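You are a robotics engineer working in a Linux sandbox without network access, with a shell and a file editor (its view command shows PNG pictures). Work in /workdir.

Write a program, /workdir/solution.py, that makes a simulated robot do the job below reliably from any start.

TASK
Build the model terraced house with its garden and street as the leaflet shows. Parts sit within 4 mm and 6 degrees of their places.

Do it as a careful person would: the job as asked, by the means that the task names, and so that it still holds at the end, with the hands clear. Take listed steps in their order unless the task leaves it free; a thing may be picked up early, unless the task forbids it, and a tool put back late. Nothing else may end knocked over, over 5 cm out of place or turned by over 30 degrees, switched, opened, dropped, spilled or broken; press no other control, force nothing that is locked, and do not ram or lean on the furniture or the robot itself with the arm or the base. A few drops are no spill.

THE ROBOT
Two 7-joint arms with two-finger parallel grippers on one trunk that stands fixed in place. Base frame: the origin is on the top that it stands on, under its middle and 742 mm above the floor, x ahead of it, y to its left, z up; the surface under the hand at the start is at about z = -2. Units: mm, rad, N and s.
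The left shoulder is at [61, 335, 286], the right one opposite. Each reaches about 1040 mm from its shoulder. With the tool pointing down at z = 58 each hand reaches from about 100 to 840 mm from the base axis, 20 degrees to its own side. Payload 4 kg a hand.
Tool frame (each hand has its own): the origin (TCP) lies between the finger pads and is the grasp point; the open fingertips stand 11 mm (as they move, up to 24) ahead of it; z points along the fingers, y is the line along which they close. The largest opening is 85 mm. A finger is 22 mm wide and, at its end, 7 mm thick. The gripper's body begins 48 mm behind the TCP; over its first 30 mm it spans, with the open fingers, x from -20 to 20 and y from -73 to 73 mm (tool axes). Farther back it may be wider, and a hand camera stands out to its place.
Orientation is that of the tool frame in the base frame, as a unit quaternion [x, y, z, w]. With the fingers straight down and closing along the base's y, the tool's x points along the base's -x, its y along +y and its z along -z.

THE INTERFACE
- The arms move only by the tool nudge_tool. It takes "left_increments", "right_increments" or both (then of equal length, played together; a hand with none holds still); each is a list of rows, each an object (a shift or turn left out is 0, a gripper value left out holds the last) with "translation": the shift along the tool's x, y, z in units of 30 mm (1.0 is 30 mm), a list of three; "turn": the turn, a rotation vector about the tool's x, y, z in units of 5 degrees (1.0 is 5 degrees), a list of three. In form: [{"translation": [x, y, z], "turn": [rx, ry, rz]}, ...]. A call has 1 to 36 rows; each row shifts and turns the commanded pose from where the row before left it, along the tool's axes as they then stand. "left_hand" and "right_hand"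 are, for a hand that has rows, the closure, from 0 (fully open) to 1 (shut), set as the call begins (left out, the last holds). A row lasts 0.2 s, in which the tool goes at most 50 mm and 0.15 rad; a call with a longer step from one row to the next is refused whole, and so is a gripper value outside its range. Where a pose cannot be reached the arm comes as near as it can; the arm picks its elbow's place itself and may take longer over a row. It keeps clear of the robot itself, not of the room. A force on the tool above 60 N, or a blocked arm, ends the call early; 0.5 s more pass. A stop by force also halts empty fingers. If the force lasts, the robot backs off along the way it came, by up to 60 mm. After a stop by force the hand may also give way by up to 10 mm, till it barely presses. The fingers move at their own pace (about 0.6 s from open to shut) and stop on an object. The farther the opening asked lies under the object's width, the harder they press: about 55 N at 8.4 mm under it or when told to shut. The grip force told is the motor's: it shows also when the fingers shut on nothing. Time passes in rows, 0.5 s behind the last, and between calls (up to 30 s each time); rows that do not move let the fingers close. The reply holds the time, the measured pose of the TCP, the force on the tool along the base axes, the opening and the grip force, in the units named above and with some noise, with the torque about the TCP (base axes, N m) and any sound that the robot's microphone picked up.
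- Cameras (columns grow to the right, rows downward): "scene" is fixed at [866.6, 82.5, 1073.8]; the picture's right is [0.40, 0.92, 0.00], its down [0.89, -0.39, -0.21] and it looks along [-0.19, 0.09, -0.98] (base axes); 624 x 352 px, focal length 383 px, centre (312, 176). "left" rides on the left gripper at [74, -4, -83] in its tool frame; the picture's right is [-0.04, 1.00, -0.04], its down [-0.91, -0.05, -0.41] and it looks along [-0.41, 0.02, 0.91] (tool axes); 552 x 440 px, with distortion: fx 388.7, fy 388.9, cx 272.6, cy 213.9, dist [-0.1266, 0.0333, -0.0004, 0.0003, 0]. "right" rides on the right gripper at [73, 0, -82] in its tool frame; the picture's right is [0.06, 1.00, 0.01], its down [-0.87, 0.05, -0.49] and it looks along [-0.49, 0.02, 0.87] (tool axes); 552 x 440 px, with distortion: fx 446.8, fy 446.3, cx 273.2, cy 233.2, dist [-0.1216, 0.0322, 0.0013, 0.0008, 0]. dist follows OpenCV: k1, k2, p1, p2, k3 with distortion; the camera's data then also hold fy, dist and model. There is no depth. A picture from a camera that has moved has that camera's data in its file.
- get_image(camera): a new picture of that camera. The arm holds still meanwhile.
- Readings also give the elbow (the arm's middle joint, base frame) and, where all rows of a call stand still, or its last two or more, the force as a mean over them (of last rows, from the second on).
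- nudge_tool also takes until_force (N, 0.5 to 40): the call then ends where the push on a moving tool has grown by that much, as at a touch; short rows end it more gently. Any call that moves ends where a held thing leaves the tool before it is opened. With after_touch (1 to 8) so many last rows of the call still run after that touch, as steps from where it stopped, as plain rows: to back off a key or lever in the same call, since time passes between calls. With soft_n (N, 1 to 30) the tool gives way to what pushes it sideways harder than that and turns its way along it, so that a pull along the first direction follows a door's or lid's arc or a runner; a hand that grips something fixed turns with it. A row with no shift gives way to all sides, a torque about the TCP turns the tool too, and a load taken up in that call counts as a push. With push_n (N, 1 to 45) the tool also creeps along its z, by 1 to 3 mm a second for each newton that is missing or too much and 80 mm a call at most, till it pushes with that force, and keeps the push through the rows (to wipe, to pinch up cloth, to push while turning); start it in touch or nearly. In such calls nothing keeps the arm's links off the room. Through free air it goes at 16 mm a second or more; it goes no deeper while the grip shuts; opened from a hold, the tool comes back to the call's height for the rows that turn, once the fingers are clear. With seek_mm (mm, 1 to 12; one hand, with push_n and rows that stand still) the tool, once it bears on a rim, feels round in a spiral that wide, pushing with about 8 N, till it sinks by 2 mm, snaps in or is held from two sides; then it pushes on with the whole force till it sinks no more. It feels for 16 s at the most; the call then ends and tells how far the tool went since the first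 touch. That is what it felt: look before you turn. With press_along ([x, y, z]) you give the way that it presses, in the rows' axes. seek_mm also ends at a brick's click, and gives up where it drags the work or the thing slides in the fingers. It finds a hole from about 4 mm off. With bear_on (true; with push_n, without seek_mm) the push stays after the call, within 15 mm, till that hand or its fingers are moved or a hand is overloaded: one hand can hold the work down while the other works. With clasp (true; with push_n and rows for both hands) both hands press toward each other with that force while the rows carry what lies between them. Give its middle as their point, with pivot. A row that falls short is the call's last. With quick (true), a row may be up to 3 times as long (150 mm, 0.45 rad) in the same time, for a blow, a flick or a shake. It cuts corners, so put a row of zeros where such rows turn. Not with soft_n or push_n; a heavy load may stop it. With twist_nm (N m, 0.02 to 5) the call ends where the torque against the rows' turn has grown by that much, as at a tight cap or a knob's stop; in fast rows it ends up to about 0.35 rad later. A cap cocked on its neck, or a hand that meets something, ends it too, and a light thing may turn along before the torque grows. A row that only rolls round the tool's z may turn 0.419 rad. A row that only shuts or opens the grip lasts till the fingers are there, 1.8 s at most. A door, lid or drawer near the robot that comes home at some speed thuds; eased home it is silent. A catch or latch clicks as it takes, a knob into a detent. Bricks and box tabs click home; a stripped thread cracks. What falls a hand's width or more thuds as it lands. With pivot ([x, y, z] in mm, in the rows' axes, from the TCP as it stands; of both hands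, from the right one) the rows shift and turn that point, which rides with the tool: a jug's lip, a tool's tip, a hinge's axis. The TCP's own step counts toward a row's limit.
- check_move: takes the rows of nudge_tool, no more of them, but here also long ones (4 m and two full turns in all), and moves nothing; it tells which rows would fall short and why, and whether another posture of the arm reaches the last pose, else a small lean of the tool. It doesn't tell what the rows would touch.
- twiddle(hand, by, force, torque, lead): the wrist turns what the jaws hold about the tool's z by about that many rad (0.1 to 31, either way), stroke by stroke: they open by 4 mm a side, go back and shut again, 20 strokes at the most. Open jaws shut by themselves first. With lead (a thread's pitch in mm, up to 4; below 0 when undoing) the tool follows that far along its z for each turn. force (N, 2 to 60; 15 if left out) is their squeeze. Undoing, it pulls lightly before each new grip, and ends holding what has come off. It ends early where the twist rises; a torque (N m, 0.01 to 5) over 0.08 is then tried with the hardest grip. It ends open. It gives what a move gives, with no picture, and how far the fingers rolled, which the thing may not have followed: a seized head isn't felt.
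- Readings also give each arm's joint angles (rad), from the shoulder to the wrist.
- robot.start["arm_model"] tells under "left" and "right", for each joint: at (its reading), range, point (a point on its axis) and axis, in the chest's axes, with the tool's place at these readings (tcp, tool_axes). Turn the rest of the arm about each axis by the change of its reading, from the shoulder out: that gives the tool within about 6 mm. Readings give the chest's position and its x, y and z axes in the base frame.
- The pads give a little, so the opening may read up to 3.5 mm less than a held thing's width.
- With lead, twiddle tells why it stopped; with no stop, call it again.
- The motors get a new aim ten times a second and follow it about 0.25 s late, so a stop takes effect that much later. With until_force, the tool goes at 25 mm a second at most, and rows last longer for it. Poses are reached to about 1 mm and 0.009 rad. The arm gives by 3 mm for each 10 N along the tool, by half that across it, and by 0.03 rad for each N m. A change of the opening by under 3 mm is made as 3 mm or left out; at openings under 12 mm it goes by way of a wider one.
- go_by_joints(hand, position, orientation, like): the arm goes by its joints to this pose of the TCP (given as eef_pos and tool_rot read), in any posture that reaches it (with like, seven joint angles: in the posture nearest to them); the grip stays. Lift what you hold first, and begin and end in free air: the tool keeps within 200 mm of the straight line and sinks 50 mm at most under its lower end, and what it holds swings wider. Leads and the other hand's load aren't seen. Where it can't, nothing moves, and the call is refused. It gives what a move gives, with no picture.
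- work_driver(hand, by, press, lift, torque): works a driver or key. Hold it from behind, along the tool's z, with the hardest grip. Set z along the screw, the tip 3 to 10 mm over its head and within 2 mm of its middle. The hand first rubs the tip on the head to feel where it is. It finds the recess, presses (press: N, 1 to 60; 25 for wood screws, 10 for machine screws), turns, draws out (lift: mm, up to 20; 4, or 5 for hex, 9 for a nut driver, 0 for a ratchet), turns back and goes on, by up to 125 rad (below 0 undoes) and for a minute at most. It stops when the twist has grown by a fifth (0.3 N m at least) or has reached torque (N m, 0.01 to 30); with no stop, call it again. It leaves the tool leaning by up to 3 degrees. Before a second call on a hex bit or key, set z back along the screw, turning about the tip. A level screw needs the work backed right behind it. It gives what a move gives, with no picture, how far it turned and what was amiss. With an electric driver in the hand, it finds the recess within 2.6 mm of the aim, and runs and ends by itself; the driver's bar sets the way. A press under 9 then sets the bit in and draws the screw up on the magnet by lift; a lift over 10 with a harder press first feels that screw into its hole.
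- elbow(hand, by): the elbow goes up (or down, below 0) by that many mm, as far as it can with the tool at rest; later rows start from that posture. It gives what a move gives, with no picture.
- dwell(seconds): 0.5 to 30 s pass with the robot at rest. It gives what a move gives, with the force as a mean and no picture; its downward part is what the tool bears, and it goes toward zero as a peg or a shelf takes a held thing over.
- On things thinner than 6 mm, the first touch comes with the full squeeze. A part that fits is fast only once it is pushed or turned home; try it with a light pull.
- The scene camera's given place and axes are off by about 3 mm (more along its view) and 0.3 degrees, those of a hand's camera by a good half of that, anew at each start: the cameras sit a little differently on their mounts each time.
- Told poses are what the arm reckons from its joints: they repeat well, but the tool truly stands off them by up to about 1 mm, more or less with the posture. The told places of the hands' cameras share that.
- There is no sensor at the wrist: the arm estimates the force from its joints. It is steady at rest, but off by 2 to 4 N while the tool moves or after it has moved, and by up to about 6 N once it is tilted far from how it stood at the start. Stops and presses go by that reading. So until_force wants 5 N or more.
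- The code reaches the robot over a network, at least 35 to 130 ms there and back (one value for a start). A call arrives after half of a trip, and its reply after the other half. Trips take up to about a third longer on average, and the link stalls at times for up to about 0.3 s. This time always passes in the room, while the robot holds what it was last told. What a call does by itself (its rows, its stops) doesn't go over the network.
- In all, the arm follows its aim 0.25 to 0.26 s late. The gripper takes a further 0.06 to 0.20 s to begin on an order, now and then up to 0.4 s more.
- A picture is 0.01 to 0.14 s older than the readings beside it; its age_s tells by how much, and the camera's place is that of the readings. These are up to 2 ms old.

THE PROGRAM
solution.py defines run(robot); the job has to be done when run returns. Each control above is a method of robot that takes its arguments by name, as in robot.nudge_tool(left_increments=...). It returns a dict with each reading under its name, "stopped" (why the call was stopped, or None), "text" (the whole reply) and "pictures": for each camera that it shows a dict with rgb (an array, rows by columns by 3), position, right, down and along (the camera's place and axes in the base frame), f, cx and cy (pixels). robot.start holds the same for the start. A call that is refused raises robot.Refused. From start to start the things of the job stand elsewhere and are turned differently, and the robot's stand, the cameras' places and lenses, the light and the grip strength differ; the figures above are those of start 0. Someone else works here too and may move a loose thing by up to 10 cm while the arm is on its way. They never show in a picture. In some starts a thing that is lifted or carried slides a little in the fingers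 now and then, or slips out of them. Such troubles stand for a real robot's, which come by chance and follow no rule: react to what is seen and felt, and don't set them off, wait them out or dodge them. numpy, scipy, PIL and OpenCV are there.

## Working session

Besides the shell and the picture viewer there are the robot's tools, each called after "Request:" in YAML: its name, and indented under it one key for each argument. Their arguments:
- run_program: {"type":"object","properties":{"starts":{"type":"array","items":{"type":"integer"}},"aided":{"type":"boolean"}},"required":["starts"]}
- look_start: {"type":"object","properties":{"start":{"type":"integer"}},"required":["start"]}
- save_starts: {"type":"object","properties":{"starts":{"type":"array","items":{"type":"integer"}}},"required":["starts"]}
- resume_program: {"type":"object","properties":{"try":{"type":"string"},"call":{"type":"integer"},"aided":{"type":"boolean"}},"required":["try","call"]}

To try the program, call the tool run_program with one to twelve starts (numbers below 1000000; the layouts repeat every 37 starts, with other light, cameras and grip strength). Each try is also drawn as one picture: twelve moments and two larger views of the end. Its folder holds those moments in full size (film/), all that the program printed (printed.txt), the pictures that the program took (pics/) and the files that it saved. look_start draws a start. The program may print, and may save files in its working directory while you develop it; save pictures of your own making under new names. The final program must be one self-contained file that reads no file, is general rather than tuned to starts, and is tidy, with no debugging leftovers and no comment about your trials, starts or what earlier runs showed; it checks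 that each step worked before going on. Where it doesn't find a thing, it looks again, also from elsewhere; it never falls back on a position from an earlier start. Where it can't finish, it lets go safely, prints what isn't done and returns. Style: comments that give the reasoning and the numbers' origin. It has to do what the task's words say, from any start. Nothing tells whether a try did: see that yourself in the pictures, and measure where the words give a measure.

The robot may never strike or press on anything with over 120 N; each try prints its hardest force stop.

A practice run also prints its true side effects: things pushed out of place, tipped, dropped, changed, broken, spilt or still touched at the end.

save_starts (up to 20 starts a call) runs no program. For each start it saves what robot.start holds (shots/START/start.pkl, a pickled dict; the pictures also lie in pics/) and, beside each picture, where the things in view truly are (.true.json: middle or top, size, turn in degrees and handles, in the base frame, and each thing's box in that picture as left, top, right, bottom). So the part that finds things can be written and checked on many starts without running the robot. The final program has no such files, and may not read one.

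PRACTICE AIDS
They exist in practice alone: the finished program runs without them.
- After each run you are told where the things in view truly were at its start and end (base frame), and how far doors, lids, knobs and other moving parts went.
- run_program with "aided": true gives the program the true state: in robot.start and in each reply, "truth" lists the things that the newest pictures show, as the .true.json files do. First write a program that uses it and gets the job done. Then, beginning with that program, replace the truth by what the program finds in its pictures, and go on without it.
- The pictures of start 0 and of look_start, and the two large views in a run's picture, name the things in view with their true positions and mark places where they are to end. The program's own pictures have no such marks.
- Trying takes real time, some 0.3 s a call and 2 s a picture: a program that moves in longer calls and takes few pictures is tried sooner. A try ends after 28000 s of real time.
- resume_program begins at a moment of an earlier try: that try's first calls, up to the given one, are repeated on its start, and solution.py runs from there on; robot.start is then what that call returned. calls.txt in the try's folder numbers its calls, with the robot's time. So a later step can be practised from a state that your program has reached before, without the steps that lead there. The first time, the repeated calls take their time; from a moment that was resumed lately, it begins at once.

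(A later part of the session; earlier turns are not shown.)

```bash
cd /workdir && cat src/04_search.py src/03_vision.py
```

```text
# ---------------------------------------------------------------------------------------------
# Searching: many poses of a shape are compared with the pictures at once
# ---------------------------------------------------------------------------------------------

def tally(shape, trials, view, blur, edges, spots, stress=np.float32(1)):
    """For each trial pose: the sums of edge agreement, edge weight, colour likeness and colour weight
    over those of the given edge samples and spots that face the camera and fall in the picture."""
    local = (inv(view.pose)[:3].astype(np.float32) @ trials.astype(np.float32)).transpose(1, 0, 2)
    eyes = np.column_stack([-np.einsum("inj,in->nj", local[..., :3], local[..., 3]),
                            (local[..., 0] ** 2).sum(0)])
    local = np.ascontiguousarray(local)

    def columns(vectors, last):
        return np.vstack([vectors.T, np.ones(len(vectors)) * last]).astype(np.float32)

    def facing(points, normals):
        return eyes @ columns(normals, -(points * normals).sum(1))

    def project(points):
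        x, y, depth = local @ columns(points, 1)
        near = 1 / np.maximum(depth, 1)
        x, y = x * near, y * near
        u, v = (np.clip(side * np.float32(view.f) + np.float32(middle + 0.5), 0, int(size) - 1).astype(np.int32)
                for side, middle, size in zip((x, y), view.centre, view.size))
        return x, y, near, v * int(view.size[0]) + u

    x, y, near, pixel = project(shape.points[edges])
    first, second = (facing(shape.points[edges], shape.sides[edges, k]) > 0 for k in (0, 1))
    dx, dy, dz = local @ columns(shape.steps[edges], 0)
    dx, dy = dx - x * dz, dy - y * dz
    square, field = dx * dx + dy * dy + 1e-9, view.edges(blur)[pixel]
    weight = np.sqrt(square) * near * (view.clear[pixel] & ((first ^ second) | first & shape.sharp[edges]))
    weight *= np.maximum(view.unexplained.ravel()[pixel], 0.25)    # where another edge lies, little can be told
    # An edge between two faces in view may well be faint, so the outline counts double.
    weight *= stress + stress * (first ^ second)
    agreement = (field.real * (dx * dx - dy * dy) + field.imag * 2 * dx * dy) / square
    _, _, near, pixel = project(shape.spots[spots])
    area = np.maximum(facing(shape.spots[spots], shape.spot_normals[spots]), 0) * near * near * view.clear[pixel]
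    likeness = LIKENESS[shape.spot_colours[spots], view.tones[pixel]]
    return np.array([(agreement * weight).sum(1), weight.sum(1), (likeness * area).sum(1), area.sum(1)])


def merit(shape, sums, edge_count, spot_count):
    """Edge agreement times colour likeness, from 0 to 1; less for a pose that is barely in view."""
    unseen = 0.04 / 300                                  # as if 4% more samples, 300 mm off, disagreed
    edges = sums[0] / (sums[1] + unseen * edge_count * length(shape.steps[:50]).mean())
    return np.maximum(edges, 0.01) * sums[2] / (sums[3] + unseen * spot_count / 2)


class Match:
    """Judges poses near a thing's present one, by those of its samples that nothing hides there."""

    def __init__(self, thing, views, others, count=150):
        self.shape, self.samples = thing.shape, []
        edges = np.arange(min(len(self.shape.points), 12 * count))
        spots = np.arange(min(len(self.shape.spots), 2 * count))
        self.counts = len(edges), len(spots)
        for view in views:
            eye = apply(inv(thing.pose), view.eye)
            # Faces seen nearly edge-on may turn either way within the search.
            slant = (self.shape.sides[edges] * unit(eye - self.shape.points[edges])[:, None]).sum(2)
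            drawn = edges[(slant.max(1) > 0) & (self.shape.sharp[edges] | (slant.min(1) < 0.1))]
            turned_to = spots[(self.shape.spot_normals[spots] * (eye - self.shape.spots[spots])).sum(1) > 0]
            shown = view.shows(thing, apply(thing.pose, np.vstack([self.shape.points[drawn],
                                                                   self.shape.spots[turned_to]])), others)
            if shown.any():
                drawn, turned_to = drawn[shown[:len(drawn)]], turned_to[shown[len(drawn):]]
                self.samples.append((view, drawn, turned_to, self.stress(thing, view, drawn)))

    @staticmethod
    def stress(thing, view, edges):
        """Any long line matches most of a slender outline, so its few crosswise edges count more."""
        _, normals, lengths = view.edge_lines(apply(thing.pose, thing.shape.points[edges]),
                                              rotate(thing.pose, thing.shape.steps[edges]))
        amounts, ways = np.linalg.eigh(normals.T @ (normals * lengths[:, None]))
        stress = 1 + (normals @ ways[:, 0]) ** 2 * np.clip(0.6 * amounts[1] / (amounts[0] + 1e-6) - 1, 0, 8)
        return (stress * lengths.sum() / (stress @ lengths + 1e-6)).astype(np.float32)

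    def __call__(self, trials, blur=SHARP):
        sums = sum((tally(self.shape, trials, view, blur, *samples) for view, *samples in self.samples),
                   np.zeros((4, len(trials))))
        return merit(self.shape, sums, *self.counts)


def likelihood(thing, views, others, blur=SOFT):
    return Match(thing, views, others)(thing.pose[None], blur)[0]


def search(thing, views, others, play, blurs=(SOFT, SOFT, SHARP, SHARP), count=120):
    """Moves a thing to the best of many random poses within three times the play's spreads, closing in round
    by round. Returns that pose's merit."""
    match, random = Match(thing, views, others), np.random.default_rng(0)
    best, spread = np.zeros((1, 7)), 1.0 * (play.spread > 0)
    for blur in blurs:
        taken = best[random.integers(len(best), size=count)] + random.normal(size=(count, 7)) * spread
        taken = np.vstack([best, taken.clip(-3, 3)])
        steps = taken * play.spread
        changes = poses(steps[:, :3], steps[:, 3:6])
        changes[:, :3, :3] *= 1 + steps[:, 6, None, None]
        trials = play.axes @ changes @ (inv(play.axes) @ thing.pose)
        merits = match(trials, blur)
        order = np.argsort(-merits)
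        best, spread = taken[order[:5]], spread * 0.55
    thing.pose, play.taken = trials[order[0]], best[0]
    return merits[order[0]]


def sweep(shape, views, places, attitudes, blur=SOFT, wanted=12, middle_shows=True):
    """The likeliest poses, three at most for one spot, out of every attitude at every place.

    Places whose middle has none of the shape's colours drop out first. The rest are judged by a
    few samples, the best eighth of them by more, and so on.
    """
    colours = np.unique(shape.spot_colours)
    middles = places + (attitudes[:, :3] @ np.r_[shape.middle, 1]).mean(0)
    pixels = [np.clip(view.project(middles)[0].round().astype(int), 0, view.size - 1) @ (1, view.size[0])
              for view in views]
    covered = np.array([view.clear[pixel] for view, pixel in zip(views, pixels)])
    alike = np.array([LIKENESS[colours[:, None], view.tones[pixel]].max(0) for view, pixel in zip(views, pixels)])
    likely = np.flatnonzero(covered.any(0) & ((alike * covered).sum(0) >= 0.3 * middle_shows * covered.sum(0)))
    left = np.arange(len(likely) * len(attitudes), dtype=np.int32)    # each stands for a place and an attitude

    def trials(which):
        matrices = attitudes[which % len(attitudes)]
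        matrices[:, :3, 3] += places[likely[which // len(attitudes)]]
        return matrices

    def merits(which, edges, spots):
        sums, matrices = np.zeros((4, len(which)), np.float32), trials(which)
        for view, seen in zip(views, covered[:, likely[which // len(attitudes)]]):
            if seen.any():
                sums[:, seen] += tally(shape, matrices[seen], view, blur, edges, spots)
        return merit(shape, sums, len(edges), len(spots)).astype(np.float32)

    # Few samples go further when they are such as can be seen from above.
    up = shape.sides @ attitudes[0, 2, :3]
    upper_edges = np.flatnonzero((up.max(1) > -0.1) & (shape.sharp | (up.min(1) < 0.4)))
    upper_spots = np.flatnonzero(shape.spot_normals @ attitudes[0, 2, :3] > -0.1)
    smooth = 1 / (0.12 + shape.sharp[upper_edges].mean())    # of a smooth surface's edges few are outline
    for count in (16, 48, 150):
        if count == 150 or len(left) >= 150000 / count:
            samples = upper_edges[:int(count * smooth)], upper_spots[:count // 2 + 6]
            left.sort()                                  # neighbours share their views
            batches = np.array_split(left, 1 + len(left) * len(samples[0]) // 40000)
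            order = np.argsort(np.concatenate([-merits(batch, *samples) for batch in batches]))
            left = left[order[:max(len(left) // 8, 1500)]]
    found, rest = [], trials(left)
    rivals = np.zeros(len(rest))
    while len(rest) and len(found) < wanted:
        found.append(rest[0])
        offsets = apply(inv(rest[0]), rest[:, :3] @ np.r_[shape.middle, 1]) - shape.middle
        apart = length(offsets) + shape.radius * np.abs(rest - rest[0])[:, :3, :3].max((1, 2))
        rivals += (np.abs(offsets) < shape.high - shape.middle + 6).all(1)
        keep = (apart > 8 + shape.radius / 6) & (rivals < 3)
        rest, rivals = rest[keep], rivals[keep]
    return found


def spun(shape, attitude, span, step):
    """An attitude, set on z = 0 with its middle over the origin, at headings `step` mm apart at its rim."""
    corners = rotate(attitude, shape.corners - shape.middle)
    standing = pose(-corners[:, 2].min() * Z - attitude[:3, 3]) @ attitude @ pose(-shape.middle)
    count = max(1, round(span * length(corners[:, :2]).max() / step))
    return poses(np.zeros(3), np.outer(np.arange(count) * span / count, Z)) @ standing


def toppled(shape, down):
    """The attitude in which a shape comes to rest once it has fallen toward one of its own directions."""
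    planes = Solid(shape.corners, None).planes
    weight = np.average([solid.middle for solid in shape.solids], 0, [solid.volume for solid in shape.solids])
    for _ in range(4):
        down = planes[np.argmin(-(planes @ np.r_[weight, 1]) / np.maximum(planes[:, :3] @ down, 1e-6)), :3]
    return pose(turn=Rotation.align_vectors(-Z, down)[0].as_rotvec())


def lattice(half_x, half_y, step):
    return np.array(list(itertools.product(np.arange(-half_x, half_x, step), np.arange(-half_y, half_y, step), [0.0])))

# ---------------------------------------------------------------------------------------------
# Pictures, and fitting shapes to the edges in them
# ---------------------------------------------------------------------------------------------

SHARP, SOFT, BROAD = 1.0, 2.2, 4.5      # px by which edges are blurred to find them from afar
CLOSING_IN = (BROAD, SOFT, SOFT, SHARP, SHARP)


def likeness_table():
    """How like each of COLOURS (rows) every colour of 6 bits a channel (columns) is."""
    logs = np.log(4 * np.indices((64, 64, 64)).reshape(3, -1).T + 2 + 10)
    traits = np.column_stack([logs[:, 0] - logs[:, 1], logs[:, 2] - logs[:, 1], logs.mean(1)])
    rows = []
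    for red, blue, bright in COLOURS.values():
        low, high = np.array([red, blue, np.log(np.add(bright, 10))]).T
        rows.append(np.exp(-0.5 * length((traits - np.clip(traits, low, high)) / (0.06, 0.06, 0.2)) ** 2))
    return np.array(rows, np.float32)


LIKENESS = likeness_table()


class View:
    """One picture, freed of its distortion, with the camera's pose and the hands as they stood."""

    def __init__(self, picture):
        rgb = np.asarray(picture["rgb"], np.uint8)
        self.pose = self.told = squared(frame(picture["position"], picture["right"], picture["down"], picture["along"]))
        self.arm, self.hands = None, []
        border = 20 if "dist" in picture else 0          # room for the corners, which move outward
        self.f, self.centre = picture["f"], np.array([picture["cx"], picture["cy"]]) - 0.5 + border
        self.size = np.array(rgb.shape[1::-1]) + 2 * border
        lens = np.array([[self.f, 0, picture["cx"] - 0.5],
                         [0, picture.get("fy", self.f), picture["cy"] - 0.5], [0, 0, 1]])
        ideal = np.array([[self.f, 0, self.centre[0]], [0, self.f, self.centre[1]], [0, 0, 1]])
        u, v = cv2.initUndistortRectifyMap(lens, np.asarray(picture.get("dist", np.zeros(5)), float), None,
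                                           ideal, tuple(self.size), cv2.CV_32FC1)
        self.rgb = cv2.remap(rgb, u, v, cv2.INTER_CUBIC, borderMode=cv2.BORDER_REPLICATE)
        self.filled = (u > 2) & (v > 2) & (u < rgb.shape[1] - 3) & (v < rgb.shape[0] - 3)
        self.filled[[0, -1]] = self.filled[:, [0, -1]] = False
        self.unexplained, self.blurred = np.ones(self.filled.shape, np.float32), {}

    @cached_property
    def tones(self):
        """Each pixel's colour, as a column of the LIKENESS table."""
        return (cv2.GaussianBlur(self.rgb, (0, 0), 0.8) // 4 @ np.array([4096, 64, 1], np.int32)).ravel()

    @cached_property
    def clear(self):
        """Which pixels show the room rather than a hand."""
        pixels = np.stack(np.meshgrid(*[np.arange(2, side, 4) for side in self.size]), -1)
        far = apply(self.pose, 2000 * np.dstack([(pixels - self.centre) / self.f, np.ones(pixels.shape[:2])]))
        hidden = np.zeros(pixels.shape[:2], bool)
        for hand in self.hands:
            inward = inv(hand.pose)
            hidden |= hand.shape.blocks(apply(inward, self.eye), apply(inward, far.reshape(-1, 3)),
                                        2.0, 0.0).reshape(hidden.shape)
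        return (self.filled & (cv2.resize(hidden.astype(np.uint8), tuple(self.size)) == 0)).ravel()

    def edges(self, blur):
        """The edges near each pixel: their strength times exp(2i * their angle)."""
        if blur not in self.blurred:
            image = cv2.GaussianBlur(16 * np.sqrt(self.rgb.astype(np.float32) + 10), (0, 0), 0.8)
            slope = (cv2.Sobel(image, -1, 0, 1) - 1j * cv2.Sobel(image, -1, 1, 0)) / 8
            slope = np.sqrt((slope * slope).sum(2))
            crest = cv2.Canny((-100 * slope.imag).astype(np.int16), (100 * slope.real).astype(np.int16),
                              100, 100, L2gradient=True) > 0
            # The grain and the felt's speckle make slopes of up to about 4 levels a pixel.
            field = crest * self.unexplained * slope * slope / (np.abs(slope) ** 2 + 4 ** 2)
            both = cv2.GaussianBlur(np.dstack([field.real, field.imag]), (0, 0), blur) * 2.5 * blur
            self.blurred[blur] = (both / np.maximum(length(both), 1)[..., None]).view(np.complex64).ravel()
        return self.blurred[blur]

    @property
    def eye(self):
        return self.pose[:3, 3]

    def project(self, points):
        """Pixels and depths of points."""
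        local = (points - self.eye) @ self.pose[:3, :3]
        depth = local[..., 2]
        return local[..., :2] / np.maximum(depth, 1)[..., None] * self.f + self.centre, depth

    def covers(self, points):
        pixels, depth = self.project(points)
        u, v = np.clip(pixels.round().astype(int), 0, self.size - 1).T
        return (depth > 20) & (pixels > 1).all(-1) & (pixels < self.size - 2).all(-1) & self.filled[v, u]

    def shows(self, thing, points, others):
        """Which of these points of a thing (base frame) are in the picture and not hidden."""
        shown = self.covers(points)
        shown[shown] = in_sight(self.eye, points[shown], thing, [*others, *self.hands])
        return shown

    def outline(self, thing, others):
        """A thing's visible edge samples: base-frame points and the stretch each stands for. With None
        for the others, all that the thing does not hide itself."""
        shape = thing.shape
        sight = apply(inv(thing.pose), self.eye) - shape.points
        first, second = ((shape.sides * sight[:, None]).sum(2) > 0).T
        drawn = np.where(shape.sharp, first | second, first ^ second)
        points, steps = apply(thing.pose, shape.points[drawn]), rotate(thing.pose, shape.steps[drawn])
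        shown = in_sight(self.eye, points, thing, []) if others is None else self.shows(thing, points, others)
        return points[shown], steps[shown]

    def explain(self, thing, others):
        """Wipes out the edges that a thing accounts for, so that no search takes them for something else."""
        if self.covers(apply(thing.pose, thing.shape.points)).any():
            seen = thing.at(thing.pose)
            fit([seen], [self], [Play([seen], pose(seen.middle), (2, 2, 0), 0)], others, (5, 3))
            points, steps = self.outline(seen, others)
            ends = self.project(np.stack([points - steps / 2, points + steps / 2], 1))[0]
            cv2.polylines(self.unexplained, list(ends.round().astype(np.int32)), False, 0, 4)
            self.blurred.clear()

    def edge_lines(self, points, steps):
        """Edge samples in the picture: pixels, unit normals and lengths."""
        pixels = self.project(points)[0]
        along = self.project(points + steps)[0] - pixels
        return pixels, unit(along[:, ::-1] * (1, -1)), length(along)

    def nearest_edges(self, pixels, normals, reach):
        """Along each normal, the offset (px) and contrast of the likeliest edge within reach."""
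        offsets = np.arange(-reach - 1.5, reach + 1.6, 0.5)
        image, profile = self.rgb.astype(np.float32), 0
        for aside in (-2, -1, 0, 1, 2):                  # averaging along the edge quiets the grain
            at = (pixels + aside * normals[:, ::-1] * (1, -1))[:, None] + offsets[:, None] * normals[:, None]
            profile = profile + cv2.remap(image, at.astype(np.float32), None, cv2.INTER_CUBIC,
                                          borderMode=cv2.BORDER_REPLICATE) / 5
        slope = length(profile[:, 3:] - profile[:, :-3]) / 1.5
        before, here, after = slope[:, :-2], slope[:, 1:-1], slope[:, 2:]
        offsets = (offsets[3:] + offsets[:-3])[1:-1] / 2
        merit = np.sqrt(here) * ((here >= before) & (here > after)) * np.exp(-0.5 * (offsets / reach) ** 2)
        pick = np.arange(len(pixels)), merit.argmax(1)
        before, here, after = before[pick], here[pick], after[pick]
        between = 0.25 * (before - after) / np.minimum(before - 2 * here + after, -1e-6)
        return offsets[pick[1]] + np.clip(between, -0.25, 0.25), here * (merit[pick] > 0)


def in_sight(eye, points, thing, others):
    """Which points of a thing can be seen from the eye, past the thing itself and the others."""
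    seen = np.ones(len(points), bool)
    reach, rays = length(points - eye), unit(points - eye)
    for other in [thing] + [other for other in others if other is not thing]:
        along = np.clip(rays @ (other.middle - eye), 0, reach)
        near = seen & (length(eye + rays * along[:, None] - other.middle) < other.shape.radius + 3)
        if near.any():
            into = inv(other.pose)
            swell, spare = (-0.25, 0.0) if other is thing else (0.0, 1.5) if other.name == "hand" else (1.0, 6.0)
            seen[near] = ~other.shape.blocks(apply(into, eye), apply(into, points[near]), swell, spare)
    return seen


class Play:
    """A doubt shared by the poses of some things or views: they may shift, turn and grow together.

    The spreads (mm, degrees; one number or three) are along and about the axes of `axes`, a pose in
    the base frame or, with `own`, in each member's own frame.
    """

    def __init__(self, members, axes, shift, turn, growth=0.0, own=False):
        self.members, self.axes, self.own = members, axes.copy(), own
        self.spread = np.r_[np.ones(3) * shift, np.ones(3) * turn * DEG, growth]
        self.taken, self.change = np.zeros(7), np.eye(4)    # so far: in spreads, and as a matrix

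    def rates(self, member, points, gradients):
        """How edges at these points would move in the picture if they moved with a member."""
        if member not in self.members:
            return np.zeros((len(points), 7))
        axes = member.pose @ self.axes if self.own else self.axes
        arms, gradients = apply(inv(axes), points), gradients @ axes[:3, :3]
        return np.column_stack([gradients, np.cross(arms, gradients), (arms * gradients).sum(1)]) * self.spread

    def take(self, step):
        self.taken += step
        step = step * self.spread
        change = self.axes @ pose(step[:3], step[3:6]) @ np.diag([*[1 + step[6]] * 3, 1]) @ inv(self.axes)
        self.change = change @ self.change
        for member in self.members:
            member.pose = member.pose @ change if self.own else change @ member.pose


def fit(things, views, plays, others=(), reaches=(5, 4, 3, 2, 2, 1.5, 1.5), focus=None):
    """Moves things and views, within their plays, till the things' edges lie on the pictures'.

    Robust least squares, with the search for edges narrowed round by round. Edges far from
    `focus` count less, so that what is measured there does not hang on distant features.
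    """
    for reach in reaches:
        rows, misses, weights = [], [], []
        for view, thing in itertools.product(views, things):
            points, steps = view.outline(thing, [*things, *others])
            if len(points) < 4:
                continue
            pixels, normals, lengths = view.edge_lines(points, steps)
            miss, contrast = view.nearest_edges(pixels, normals, reach)
            slant = -((pixels - view.centre) * normals).sum(1) / view.f
            gradients = rotate(view.pose, np.column_stack([normals, slant])) * view.f
            gradients /= view.project(points)[1][:, None]
            rows.append(np.hstack([play.rates(thing, points, gradients) - play.rates(view, points, gradients)
                                   for play in plays]))
            misses.append(miss)
            # One reading for each 4 px of edge, good to half a pixel where the contrast is fair.
            weight = np.minimum(lengths / 4, 1) * contrast ** 2 / (contrast ** 2 + 15 ** 2) / 0.5 ** 2
            if focus is not None:
                weight /= 1 + (length(points[:, None] - focus).min(1) / 45) ** 2
            weights.append(weight)
        if not rows:
            return
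        rows, misses, weights = np.vstack(rows), np.concatenate(misses), np.concatenate(weights)
        taken, step = np.concatenate([play.taken for play in plays]), np.zeros(rows.shape[1])
        for _ in range(4):
            trust = weights / (1 + ((misses - rows @ step) / (0.4 * reach)) ** 2) ** 2
            step = np.linalg.solve(rows.T @ (rows * trust[:, None]) + np.eye(len(step)),
                                   rows.T @ (trust * misses) - taken)
        for play, part in zip(plays, step.reshape(-1, 7)):
            play.take(part)
```

```bash
cd /workdir && cat src/05_arms.py
```

```text
# ---------------------------------------------------------------------------------------------
# The arms
# ---------------------------------------------------------------------------------------------

class Mishap(Exception):
    """A step has gone wrong; it can be tried again after a fresh look."""


def line(start, end, step=40.0, laps=0):
    """Poses, a row apart, along a straight line. The tool's z swings the shortest way while the
    tool rolls about it, with `laps` full turns added."""
    axis = np.cross(start[:3, 2], end[:3, 2])
    swing = unit(axis) * np.arctan2(length(axis), start[:3, 2] @ end[:3, 2])
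    roll = turn_between(pose(turn=swing) @ start, end) @ end[:3, 2] + 2 * np.pi * laps
    shift = end[:3, 3] - start[:3, 3]
    count = int(np.ceil(max(length(shift) / step, np.hypot(length(swing), roll) / 0.14, 1)))
    shares = np.arange(1, count + 1)[:, None] / count
    path = poses(np.zeros(3), shares * swing) @ start @ poses(np.zeros(3), shares * roll * Z)
    path[:, :3, 3] = start[:3, 3] + shares * shift
    return list(path)


def pointing(position, z_axis, x_hint):
    """The pose with this z axis whose x axis is nearest to the hint."""
    y_axis = unit(np.cross(z_axis, x_hint))
    return frame(position, np.cross(y_axis, unit(z_axis)), y_axis, unit(z_axis))


class Arm:
    """One arm: its readings, its kinematics, its camera and what it holds."""

    def __init__(self, side, start):
        self.side, told = side, start["arm_model"][side]
        chest = frame(start["chest position"], *start["chest axes"])
        self.zero, self.limits = np.array(told["at"]), np.array(told["range"]).T
        self.points, self.axes = apply(chest, told["point"]), unit(rotate(chest, told["axis"]))
        self.tool = squared(chest @ frame(told["tcp"], *told["tool_axes"]))
        self.shoulder, self.wrist = self.points[1], apply(inv(self.tool), self.points[5])
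        bones = length(np.diff(self.points[[1, 3, 5]], axis=0))
        self.span = bones.sum() - 12                     # the elbow stays bent by some 20 degrees
        self.links = [Shape([(turned([(52, -45), (52, bone + 45)], sides=8), "white")], pitch=50) for bone in bones]
        # At rest the elbow is up, the wrist in the middle of its range, the hand high on its own side.
        self.rest = np.array([0.3 * np.sign(self.shoulder[1] * self.axes[0, 2]), 0.3, 0, 1.42, 0, 1.42, 0])
        self.home = self.forward(self.rest)[0]
        self.mount = inv(self.tool) @ View(start["pictures"][side]).pose
        self.aside = 560.0                               # how far out to the side its joints may go
        self.partner = []                                # the other arm's hand and links when it is at rest
        self.asked = WIDEST                              # the opening that the fingers drive to
        self.load = self.source = None                   # the part held, and the pose it was taken from
        self.grip = self.hold = None                     # its pose in the tool frame: as planned, as measured
        self.read(start)

    def read(self, reply):
        turn = Rotation.from_quat(reply[self.side + "_tool_rot"]).as_rotvec()
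        self.pose = pose(reply[self.side + "_eef_pos"], turn)
        self.joints = np.array(reply[self.side + "_joint angles"])
        self.width, self.force = reply[self.side + "_width"], np.array(reply[self.side + "_ft_force"])

    def forward(self, joints):
        """The tool's pose, a point on each joint's axis, and those axes."""
        turns = poses(np.zeros(3), self.axes * (joints - self.zero)[:, None])
        turns[:, :3, 3] = self.points - (turns[:, :3, :3] @ self.points[..., None])[..., 0]
        chain = np.array(list(itertools.accumulate(turns, np.matmul)))
        points, axes = (chain[:, :3, :3] @ np.dstack([self.points, self.axes])).transpose(2, 0, 1)
        return chain[-1] @ self.tool, points + chain[:, :3, 3], axes

    def stretch(self, tools):
        """By how much the wrist would lie beyond the arm's span; negative within it."""
        return length(tools[..., :3, :3] @ self.wrist + tools[..., :3, 3] - self.shoulder) - self.span

    def slack(self, joints):
        """How near a joint comes to its limit."""
        return np.minimum(joints - self.limits[0], self.limits[1] - joints).min()

    def follow(self, joints, path):
        """The joint angles along a path, or None where the arm cannot follow it. Like the robot, this
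        changes the angles as little as it can."""
        if self.stretch(np.array(path)).max() > 2:
            return None
        # An arm that has ended up beyond these margins may stay as far beyond them on its way out.
        slack, aside = min(0.05, self.slack(joints) - 0.02), max(self.aside, np.abs(self.forward(joints)[1][:, 1]).max() + 5)
        postures = []
        for target in path:
            for _ in range(8):
                tool, points, axes = self.forward(joints)
                miss = np.r_[(target - tool)[:3, 3] / 1000, turn_between(tool, target)]
                rates = np.vstack([np.cross(axes, tool[:3, 3] - points).T / 1000, axes.T])
                joints = joints + rates.T @ np.linalg.solve(rates @ rates.T + 1e-5 * np.eye(6), miss)
                if length(miss) < 0.01:
                    break
            if length(miss) >= 0.01 or self.slack(joints) < slack or np.abs(points[:, 1]).max() > aside:
                return None
            postures.append(joints)
        return postures

    def postures(self, tools):
        """The joint angles at these poses when the arm comes to them from rest, or None."""
        for laps in (0, 1, -1):
            path = [self.within_reach(tool) for tool in line(self.home, tools[0], laps=laps)[2::3]] + tools
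            postures = self.follow(self.rest, path)
            if postures:
                return np.array(postures[-len(tools):])
        return None

    def strain(self, tools, things):
        """A cost for how near the joints are to their limits at these poses; infinite if the arm cannot
        get there, or would touch the other arm, or a thing with its links."""
        postures = self.postures(tools)
        if postures is None:
            return np.inf
        links = self.body(tools[-1], postures[-1])[1:3]
        if any(link.gap(things, 25) < 20 for link in links) or any(
                piece.gap(self.partner, 40) < 35 for piece in self.body(tools[0], postures[0])[:3]):
            return np.inf
        slack = self.slack(postures)
        return (max(0.4 - slack, 0) / 0.3) ** 2 + (max(0.2 - slack, 0) / 0.08) ** 2

    def hand(self, tool=None, width=None):
        return Thing("hand", hand_shape(round(self.width if width is None else width)),
                     self.pose if tool is None else tool)

    def body(self, tool=None, joints=None):
        """The hand, the two long links and the load, now or at another pose."""
        hand = self.hand(tool)
        ends = self.forward(self.joints if joints is None else joints)[1][[1, 3, 5]]
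        links = [Thing("link", link, pointing(a, b - a, Y)) for link, a, b in zip(self.links, ends, ends[1:])]
        return [hand, *links] + ([self.load.at(hand.pose @ self.hold)] if self.load else [])

    def unload(self):
        """Notes that the load is no longer held, and returns it."""
        part, self.load = self.load, None
        part.pose = self.pose @ self.hold
        return part

    def within_reach(self, tool):
        """The pose, drawn level toward the shoulder as far as the arm's span needs."""
        inward = pose(5 * unit((self.shoulder - tool[:3, 3]) * (1, 1, 0)))
        for _ in range(80):
            tool = inward @ tool if self.stretch(tool) > -5 else tool
        return tool

    def trim_camera(self, view):
        """Corrects the camera's told place, which is off by up to 4 mm, by where it sees the pads."""
        # The told axes are a little off too. At rest the hand faces the other way than at the start, and
        # the mean of the two tellings is better than either.
        self.mount[:3, :3] = (pose(turn=turn_between(self.mount, inv(self.pose) @ view.told) / 2) @ self.mount)[:3, :3]
        pads, view.hands, view.pose = Thing("pads", pads_shape(self.width), self.pose), [], self.pose @ self.mount
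        search(pads, [view], [], Play([], self.pose, 2, 0), (BROAD, BROAD, SOFT, SOFT, SHARP, SHARP), 300)
        fit([pads], [view], [Play([pads], self.pose, 2, 0)], reaches=(3, 2, 2, 1.5))
        self.mount = inv(pads.pose) @ view.pose

    def looking(self, eye, target, heading):
        """The tool pose that puts the camera at `eye`, with the target a little above the picture's
        middle (clear of the fingers) and the picture's top toward `heading`."""
        camera = pointing(eye, target - eye, np.cross(target - eye, heading)) @ pose(turn=-4 * DEG * X)
        return camera @ inv(self.mount)


class Rig:
    """Both arms, moving among the things that are known."""

    ROOM = 14.0                                          # mm kept clear on the way
    CEILING = 115.0                                      # clears any loose part, wherever it may have been put

    def __init__(self, robot):
        self.robot, self.things = robot, []
        self.arms = self.left, self.right = Arm("left", robot.start), Arm("right", robot.start)
        for arm in self.arms:
            self.other(arm).partner = arm.body(arm.home, arm.rest)

    def other(self, arm):
        return self.left if arm is self.right else self.right

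    def obstacles(self, *but):
        return [thing for thing in self.things if thing not in (*but, self.left.load, self.right.load)]

    def note(self, reply):
        for arm in self.arms:
            arm.read(reply)
        return reply["stopped"]

    def picture(self, arm=None):
        """A new view from an arm's camera, or from the scene camera."""
        camera = arm.side if arm else "scene"
        view = View(self.robot.get_image(camera=camera)["pictures"][camera])
        if arm:
            view.arm, view.pose = arm, arm.pose @ arm.mount
            view.hands = [arm.hand(), *self.other(arm).body()[:3]]
        else:
            view.hands = [*self.left.body()[:3], *self.right.body()[:3]]
        return view

    def move(self, arm, path, **options):
        """Takes the tool through the poses, a row each. Returns why it stopped early, or None."""
        steps = [inv(a) @ b for a, b in zip([arm.pose, *path], path)]
        rows = [{"translation": (step[:3, 3] / 30).tolist(),
                 "turn": (turn_between(np.eye(4), step) / (5 * DEG)).tolist()} for step in steps]
        for first in range(0, len(rows), 36):
            stopped = self.note(self.robot.nudge_tool(**{arm.side + "_increments": rows[first:first + 36]}, **options))
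            if arm.load and (arm.width < arm.asked + 1.5 or "left the tool" in (stopped or "")):
                raise Mishap(f"the {arm.unload().name} has slipped out")
            if stopped:
                return stopped
        return None

    def settle(self, arm, goal):
        """Takes the tool to a pose nearby as exactly as it goes, which is to about half a millimetre. On each
        base axis the arm saves up steps of under 1 mm or half a degree, so it goes by a pose aside on all."""
        if not near(arm.pose, goal, 3, 2):
            self.move(arm, line(arm.pose, goal, 5) + [goal], until_force=8)
        for _ in range(4):
            turn = turn_between(arm.pose, goal)
            askew, off = np.abs(turn).max() > 0.3 * DEG, length((arm.pose - goal)[:3, 3] * (1, 1, 0.4)) > 0.55
            if not (askew or off) or not near(arm.pose, goal, 3, 2):
                return
            end = about(goal, -turn * (not askew))
            aside = pose((2.3, 2.3, 2.3)) @ about(end, np.full(3, 1.1 * DEG * askew))
            self.move(arm, [aside, aside, end, end, end])

    def set_width(self, arm, width):
        arm.asked = float(np.clip(width, 0, WIDEST))
        self.move(arm, [arm.pose], **{arm.side + "_hand": 1 - arm.asked / WIDEST})

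    def room(self, arm, tool, joints):
        """The narrowest gap, up to ROOM, between an arm, with its load, and the things and the other arm."""
        things, partner, gap = self.obstacles(), self.other(arm).body(), self.ROOM
        for piece in arm.body(tool, joints):
            # The robot's own guard keeps the arms farther apart than they need be.
            gap = piece.gap(partner, piece.gap(things, gap) + 15) - 15
        return gap

    def way_out(self, arm, tool, joints, headroom):
        """The nearest pose with room all round, and overhead, that a straight line reaches without closing in
        on anything."""
        here = self.room(arm, tool, joints)
        ways = [Z, -tool[:3, 2], *unit(ring(1, 1, sides=8)[1:]), *unit(ring(1, 0.3, sides=8)[1:])]
        for distance, way in itertools.product((0, 15, 30, 55, 90, 140, 200), ways):
            out = pose(distance * way) @ tool
            if (arm.stretch(out) < 0
                    and all(self.room(arm, raised(out, up), joints) >= self.ROOM for up in range(0, headroom + 1, 15))
                    and all(self.room(arm, step, joints) > min(here, 4) - 0.7 for step in line(tool, out, 7))):
                return out
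        return None

    def route(self, arm, goal, headroom):
        """A clear path to a pose: slowly out of and into tight spots and, in between, straight or else up,
        across and down, as low as will do."""
        arrival = arm.postures([goal])
        if arrival is None or self.room(arm, goal, arrival[0]) < 1:
            return None
        first, last = self.way_out(arm, arm.pose, arm.joints, headroom), self.way_out(arm, goal, arrival[0], headroom)
        if first is None or last is None:
            return None
        ways, lowest = [[first, last]], max(first[2, 3], last[2, 3])
        heights = [*np.arange(lowest, max(lowest + 60, 430), 50), *np.arange(lowest - 60, 100, -60)]
        for height, upright in itertools.product(heights, (False, True)):
            ends = [pointing(end[:3, 3], -Z, end[:3, 0]) if upright else end for end in (first, last)]
            ways.append([arm.within_reach(raised(end, max(height - end[2, 3], 0))) for end in ends])

        def leg(start, end, step=40, laps=0):
            # The arm follows late and cuts corners, so the path rests for a row at each.
            return line(start, end, step, laps) + [end] if laps or not near(start, end, 0.1, 0.1) else []

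        def clear(tool, joints):
            afield = min(length((tool - end)[:2, 3]) for end in (first, last)) > 60
            low = min(piece.corners[:, 2].min() for piece in arm.body(tool, joints)) < self.CEILING
            return not (afield and low) and self.room(arm, tool, joints) > self.ROOM - 2

        # The wrist is to roll the way round that leaves it some slack for the next move.
        for slack, (up, over), laps in itertools.product((min(arm.slack(arrival) - 0.1, 0.3), 0), ways, (0, 1, -1)):
            out, across = leg(arm.pose, first, 12), [first] + leg(first, up) + leg(up, over, laps=laps) + leg(over, last, 30)
            path = out + across + leg(last, goal, 10)
            postures = arm.follow(arm.joints, path)
            if postures and arm.slack(postures[-1]) > slack:
                checks = [(tool, joints) for a, b, joints in zip(across, across[1:], postures[len(out) + 1:])
                          for tool in line(a, b, 14)]
                if all(clear(tool, joints) for tool, joints in checks[::4] + checks):
                    return path
        return None

    def travel(self, arm, goal):
        """Takes the tool to a pose by a clear path. Says whether it got there."""
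        path = self.route(arm, goal, 0) or self.route(arm, goal, 150)
        if not path:
            return False
        # Rows are steps from the pose as read, so errors add up: the last stretch starts from a new reading.
        far = max([0] + [i for i, tool in enumerate(path[:-1]) if tool is path[i - 1]])
        return not any(self.move(arm, part) for part in (path[:far + 1], path[far + 1:])) and near(arm.pose, goal, 4, 2)

    def straighten(self, arm):
        """Goes to the rest posture by the joints, out of whatever posture the arm is in."""
        self.note(self.robot.go_by_joints(hand=arm.side, position=arm.home[:3, 3].tolist(), like=arm.rest.tolist(),
                                          orientation=Rotation.from_matrix(arm.home[:3, :3]).as_quat().tolist()))

    def park(self, arm):
        """Takes an arm to rest. Its elbow wanders over many moves, and is put back here."""
        parked = near(arm.pose, arm.home, 10, 3) or self.travel(arm, arm.home)
        if parked and np.abs(arm.joints - arm.rest).max() > 0.3:
            self.straighten(arm)
        if parked and not arm.load and arm.width < WIDEST - 3:
            self.set_width(arm, WIDEST)                  # out of the camera's way
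        return parked

    def clear_away(self):
        """Takes both arms to rest. One that finds no clear way feels its way upward first."""
        for _ in range(6):
            stuck = [arm for arm in 2 * self.arms if not self.park(arm)]
            for arm in [arm for arm in self.arms if stuck.count(arm) == 2]:
                if arm.pose[2, 3] > 330:
                    self.straighten(arm)
                else:
                    higher = pointing(arm.pose[:3, 3] + 70 * Z, 2 * arm.pose[:3, 2] - Z, arm.pose[:3, 0])
                    self.move(arm, line(arm.pose, arm.within_reach(higher), 5), until_force=8)

    def go(self, arm, goal):
        """Takes the tool to a pose; where there is no way, first the other arm goes to rest, then this one."""
        if not (self.travel(arm, goal) or self.park(self.other(arm)) and self.travel(arm, goal)
                or self.park(arm) and self.travel(arm, goal)):
            dump(self, "route", arm=arm.side, goal=goal)  # DEV
            raise Mishap(f"there is no clear way for the {arm.side} arm")

    def look_down(self, arm, target, height):
        """A view of a point from above; the camera leans from the robot's side where it has to."""
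        outward = unit((target - arm.shoulder) * (1, 1, 0))
        for _ in range(2):
            for back, higher in itertools.product((0, 50, 100, 160, 230), (0, 60, 120)):
                eye = target + (height + higher) * Z - back * outward
                if self.travel(arm, arm.looking(eye, target, X + outward * back / 50)):
                    self.move(arm, [arm.pose])
                    return self.picture(arm)
            self.clear_away()
        return None

    def nearer_arm(self, point):
        return min(self.arms, key=lambda arm: length(arm.shoulder - point) + 1000 * bool(arm.load))

    def look_round(self, centre, radius):
        """Five views from above that together cover a circle."""
        arm, targets = self.nearer_arm(centre), centre + ring(radius * 0.55, 0, sides=5)[:-1]
        views = [self.look_down(arm, target, 260 + radius / 2) for target in targets]
        self.clear_away()
        return [view for view in views if view] or [self.picture()]
```

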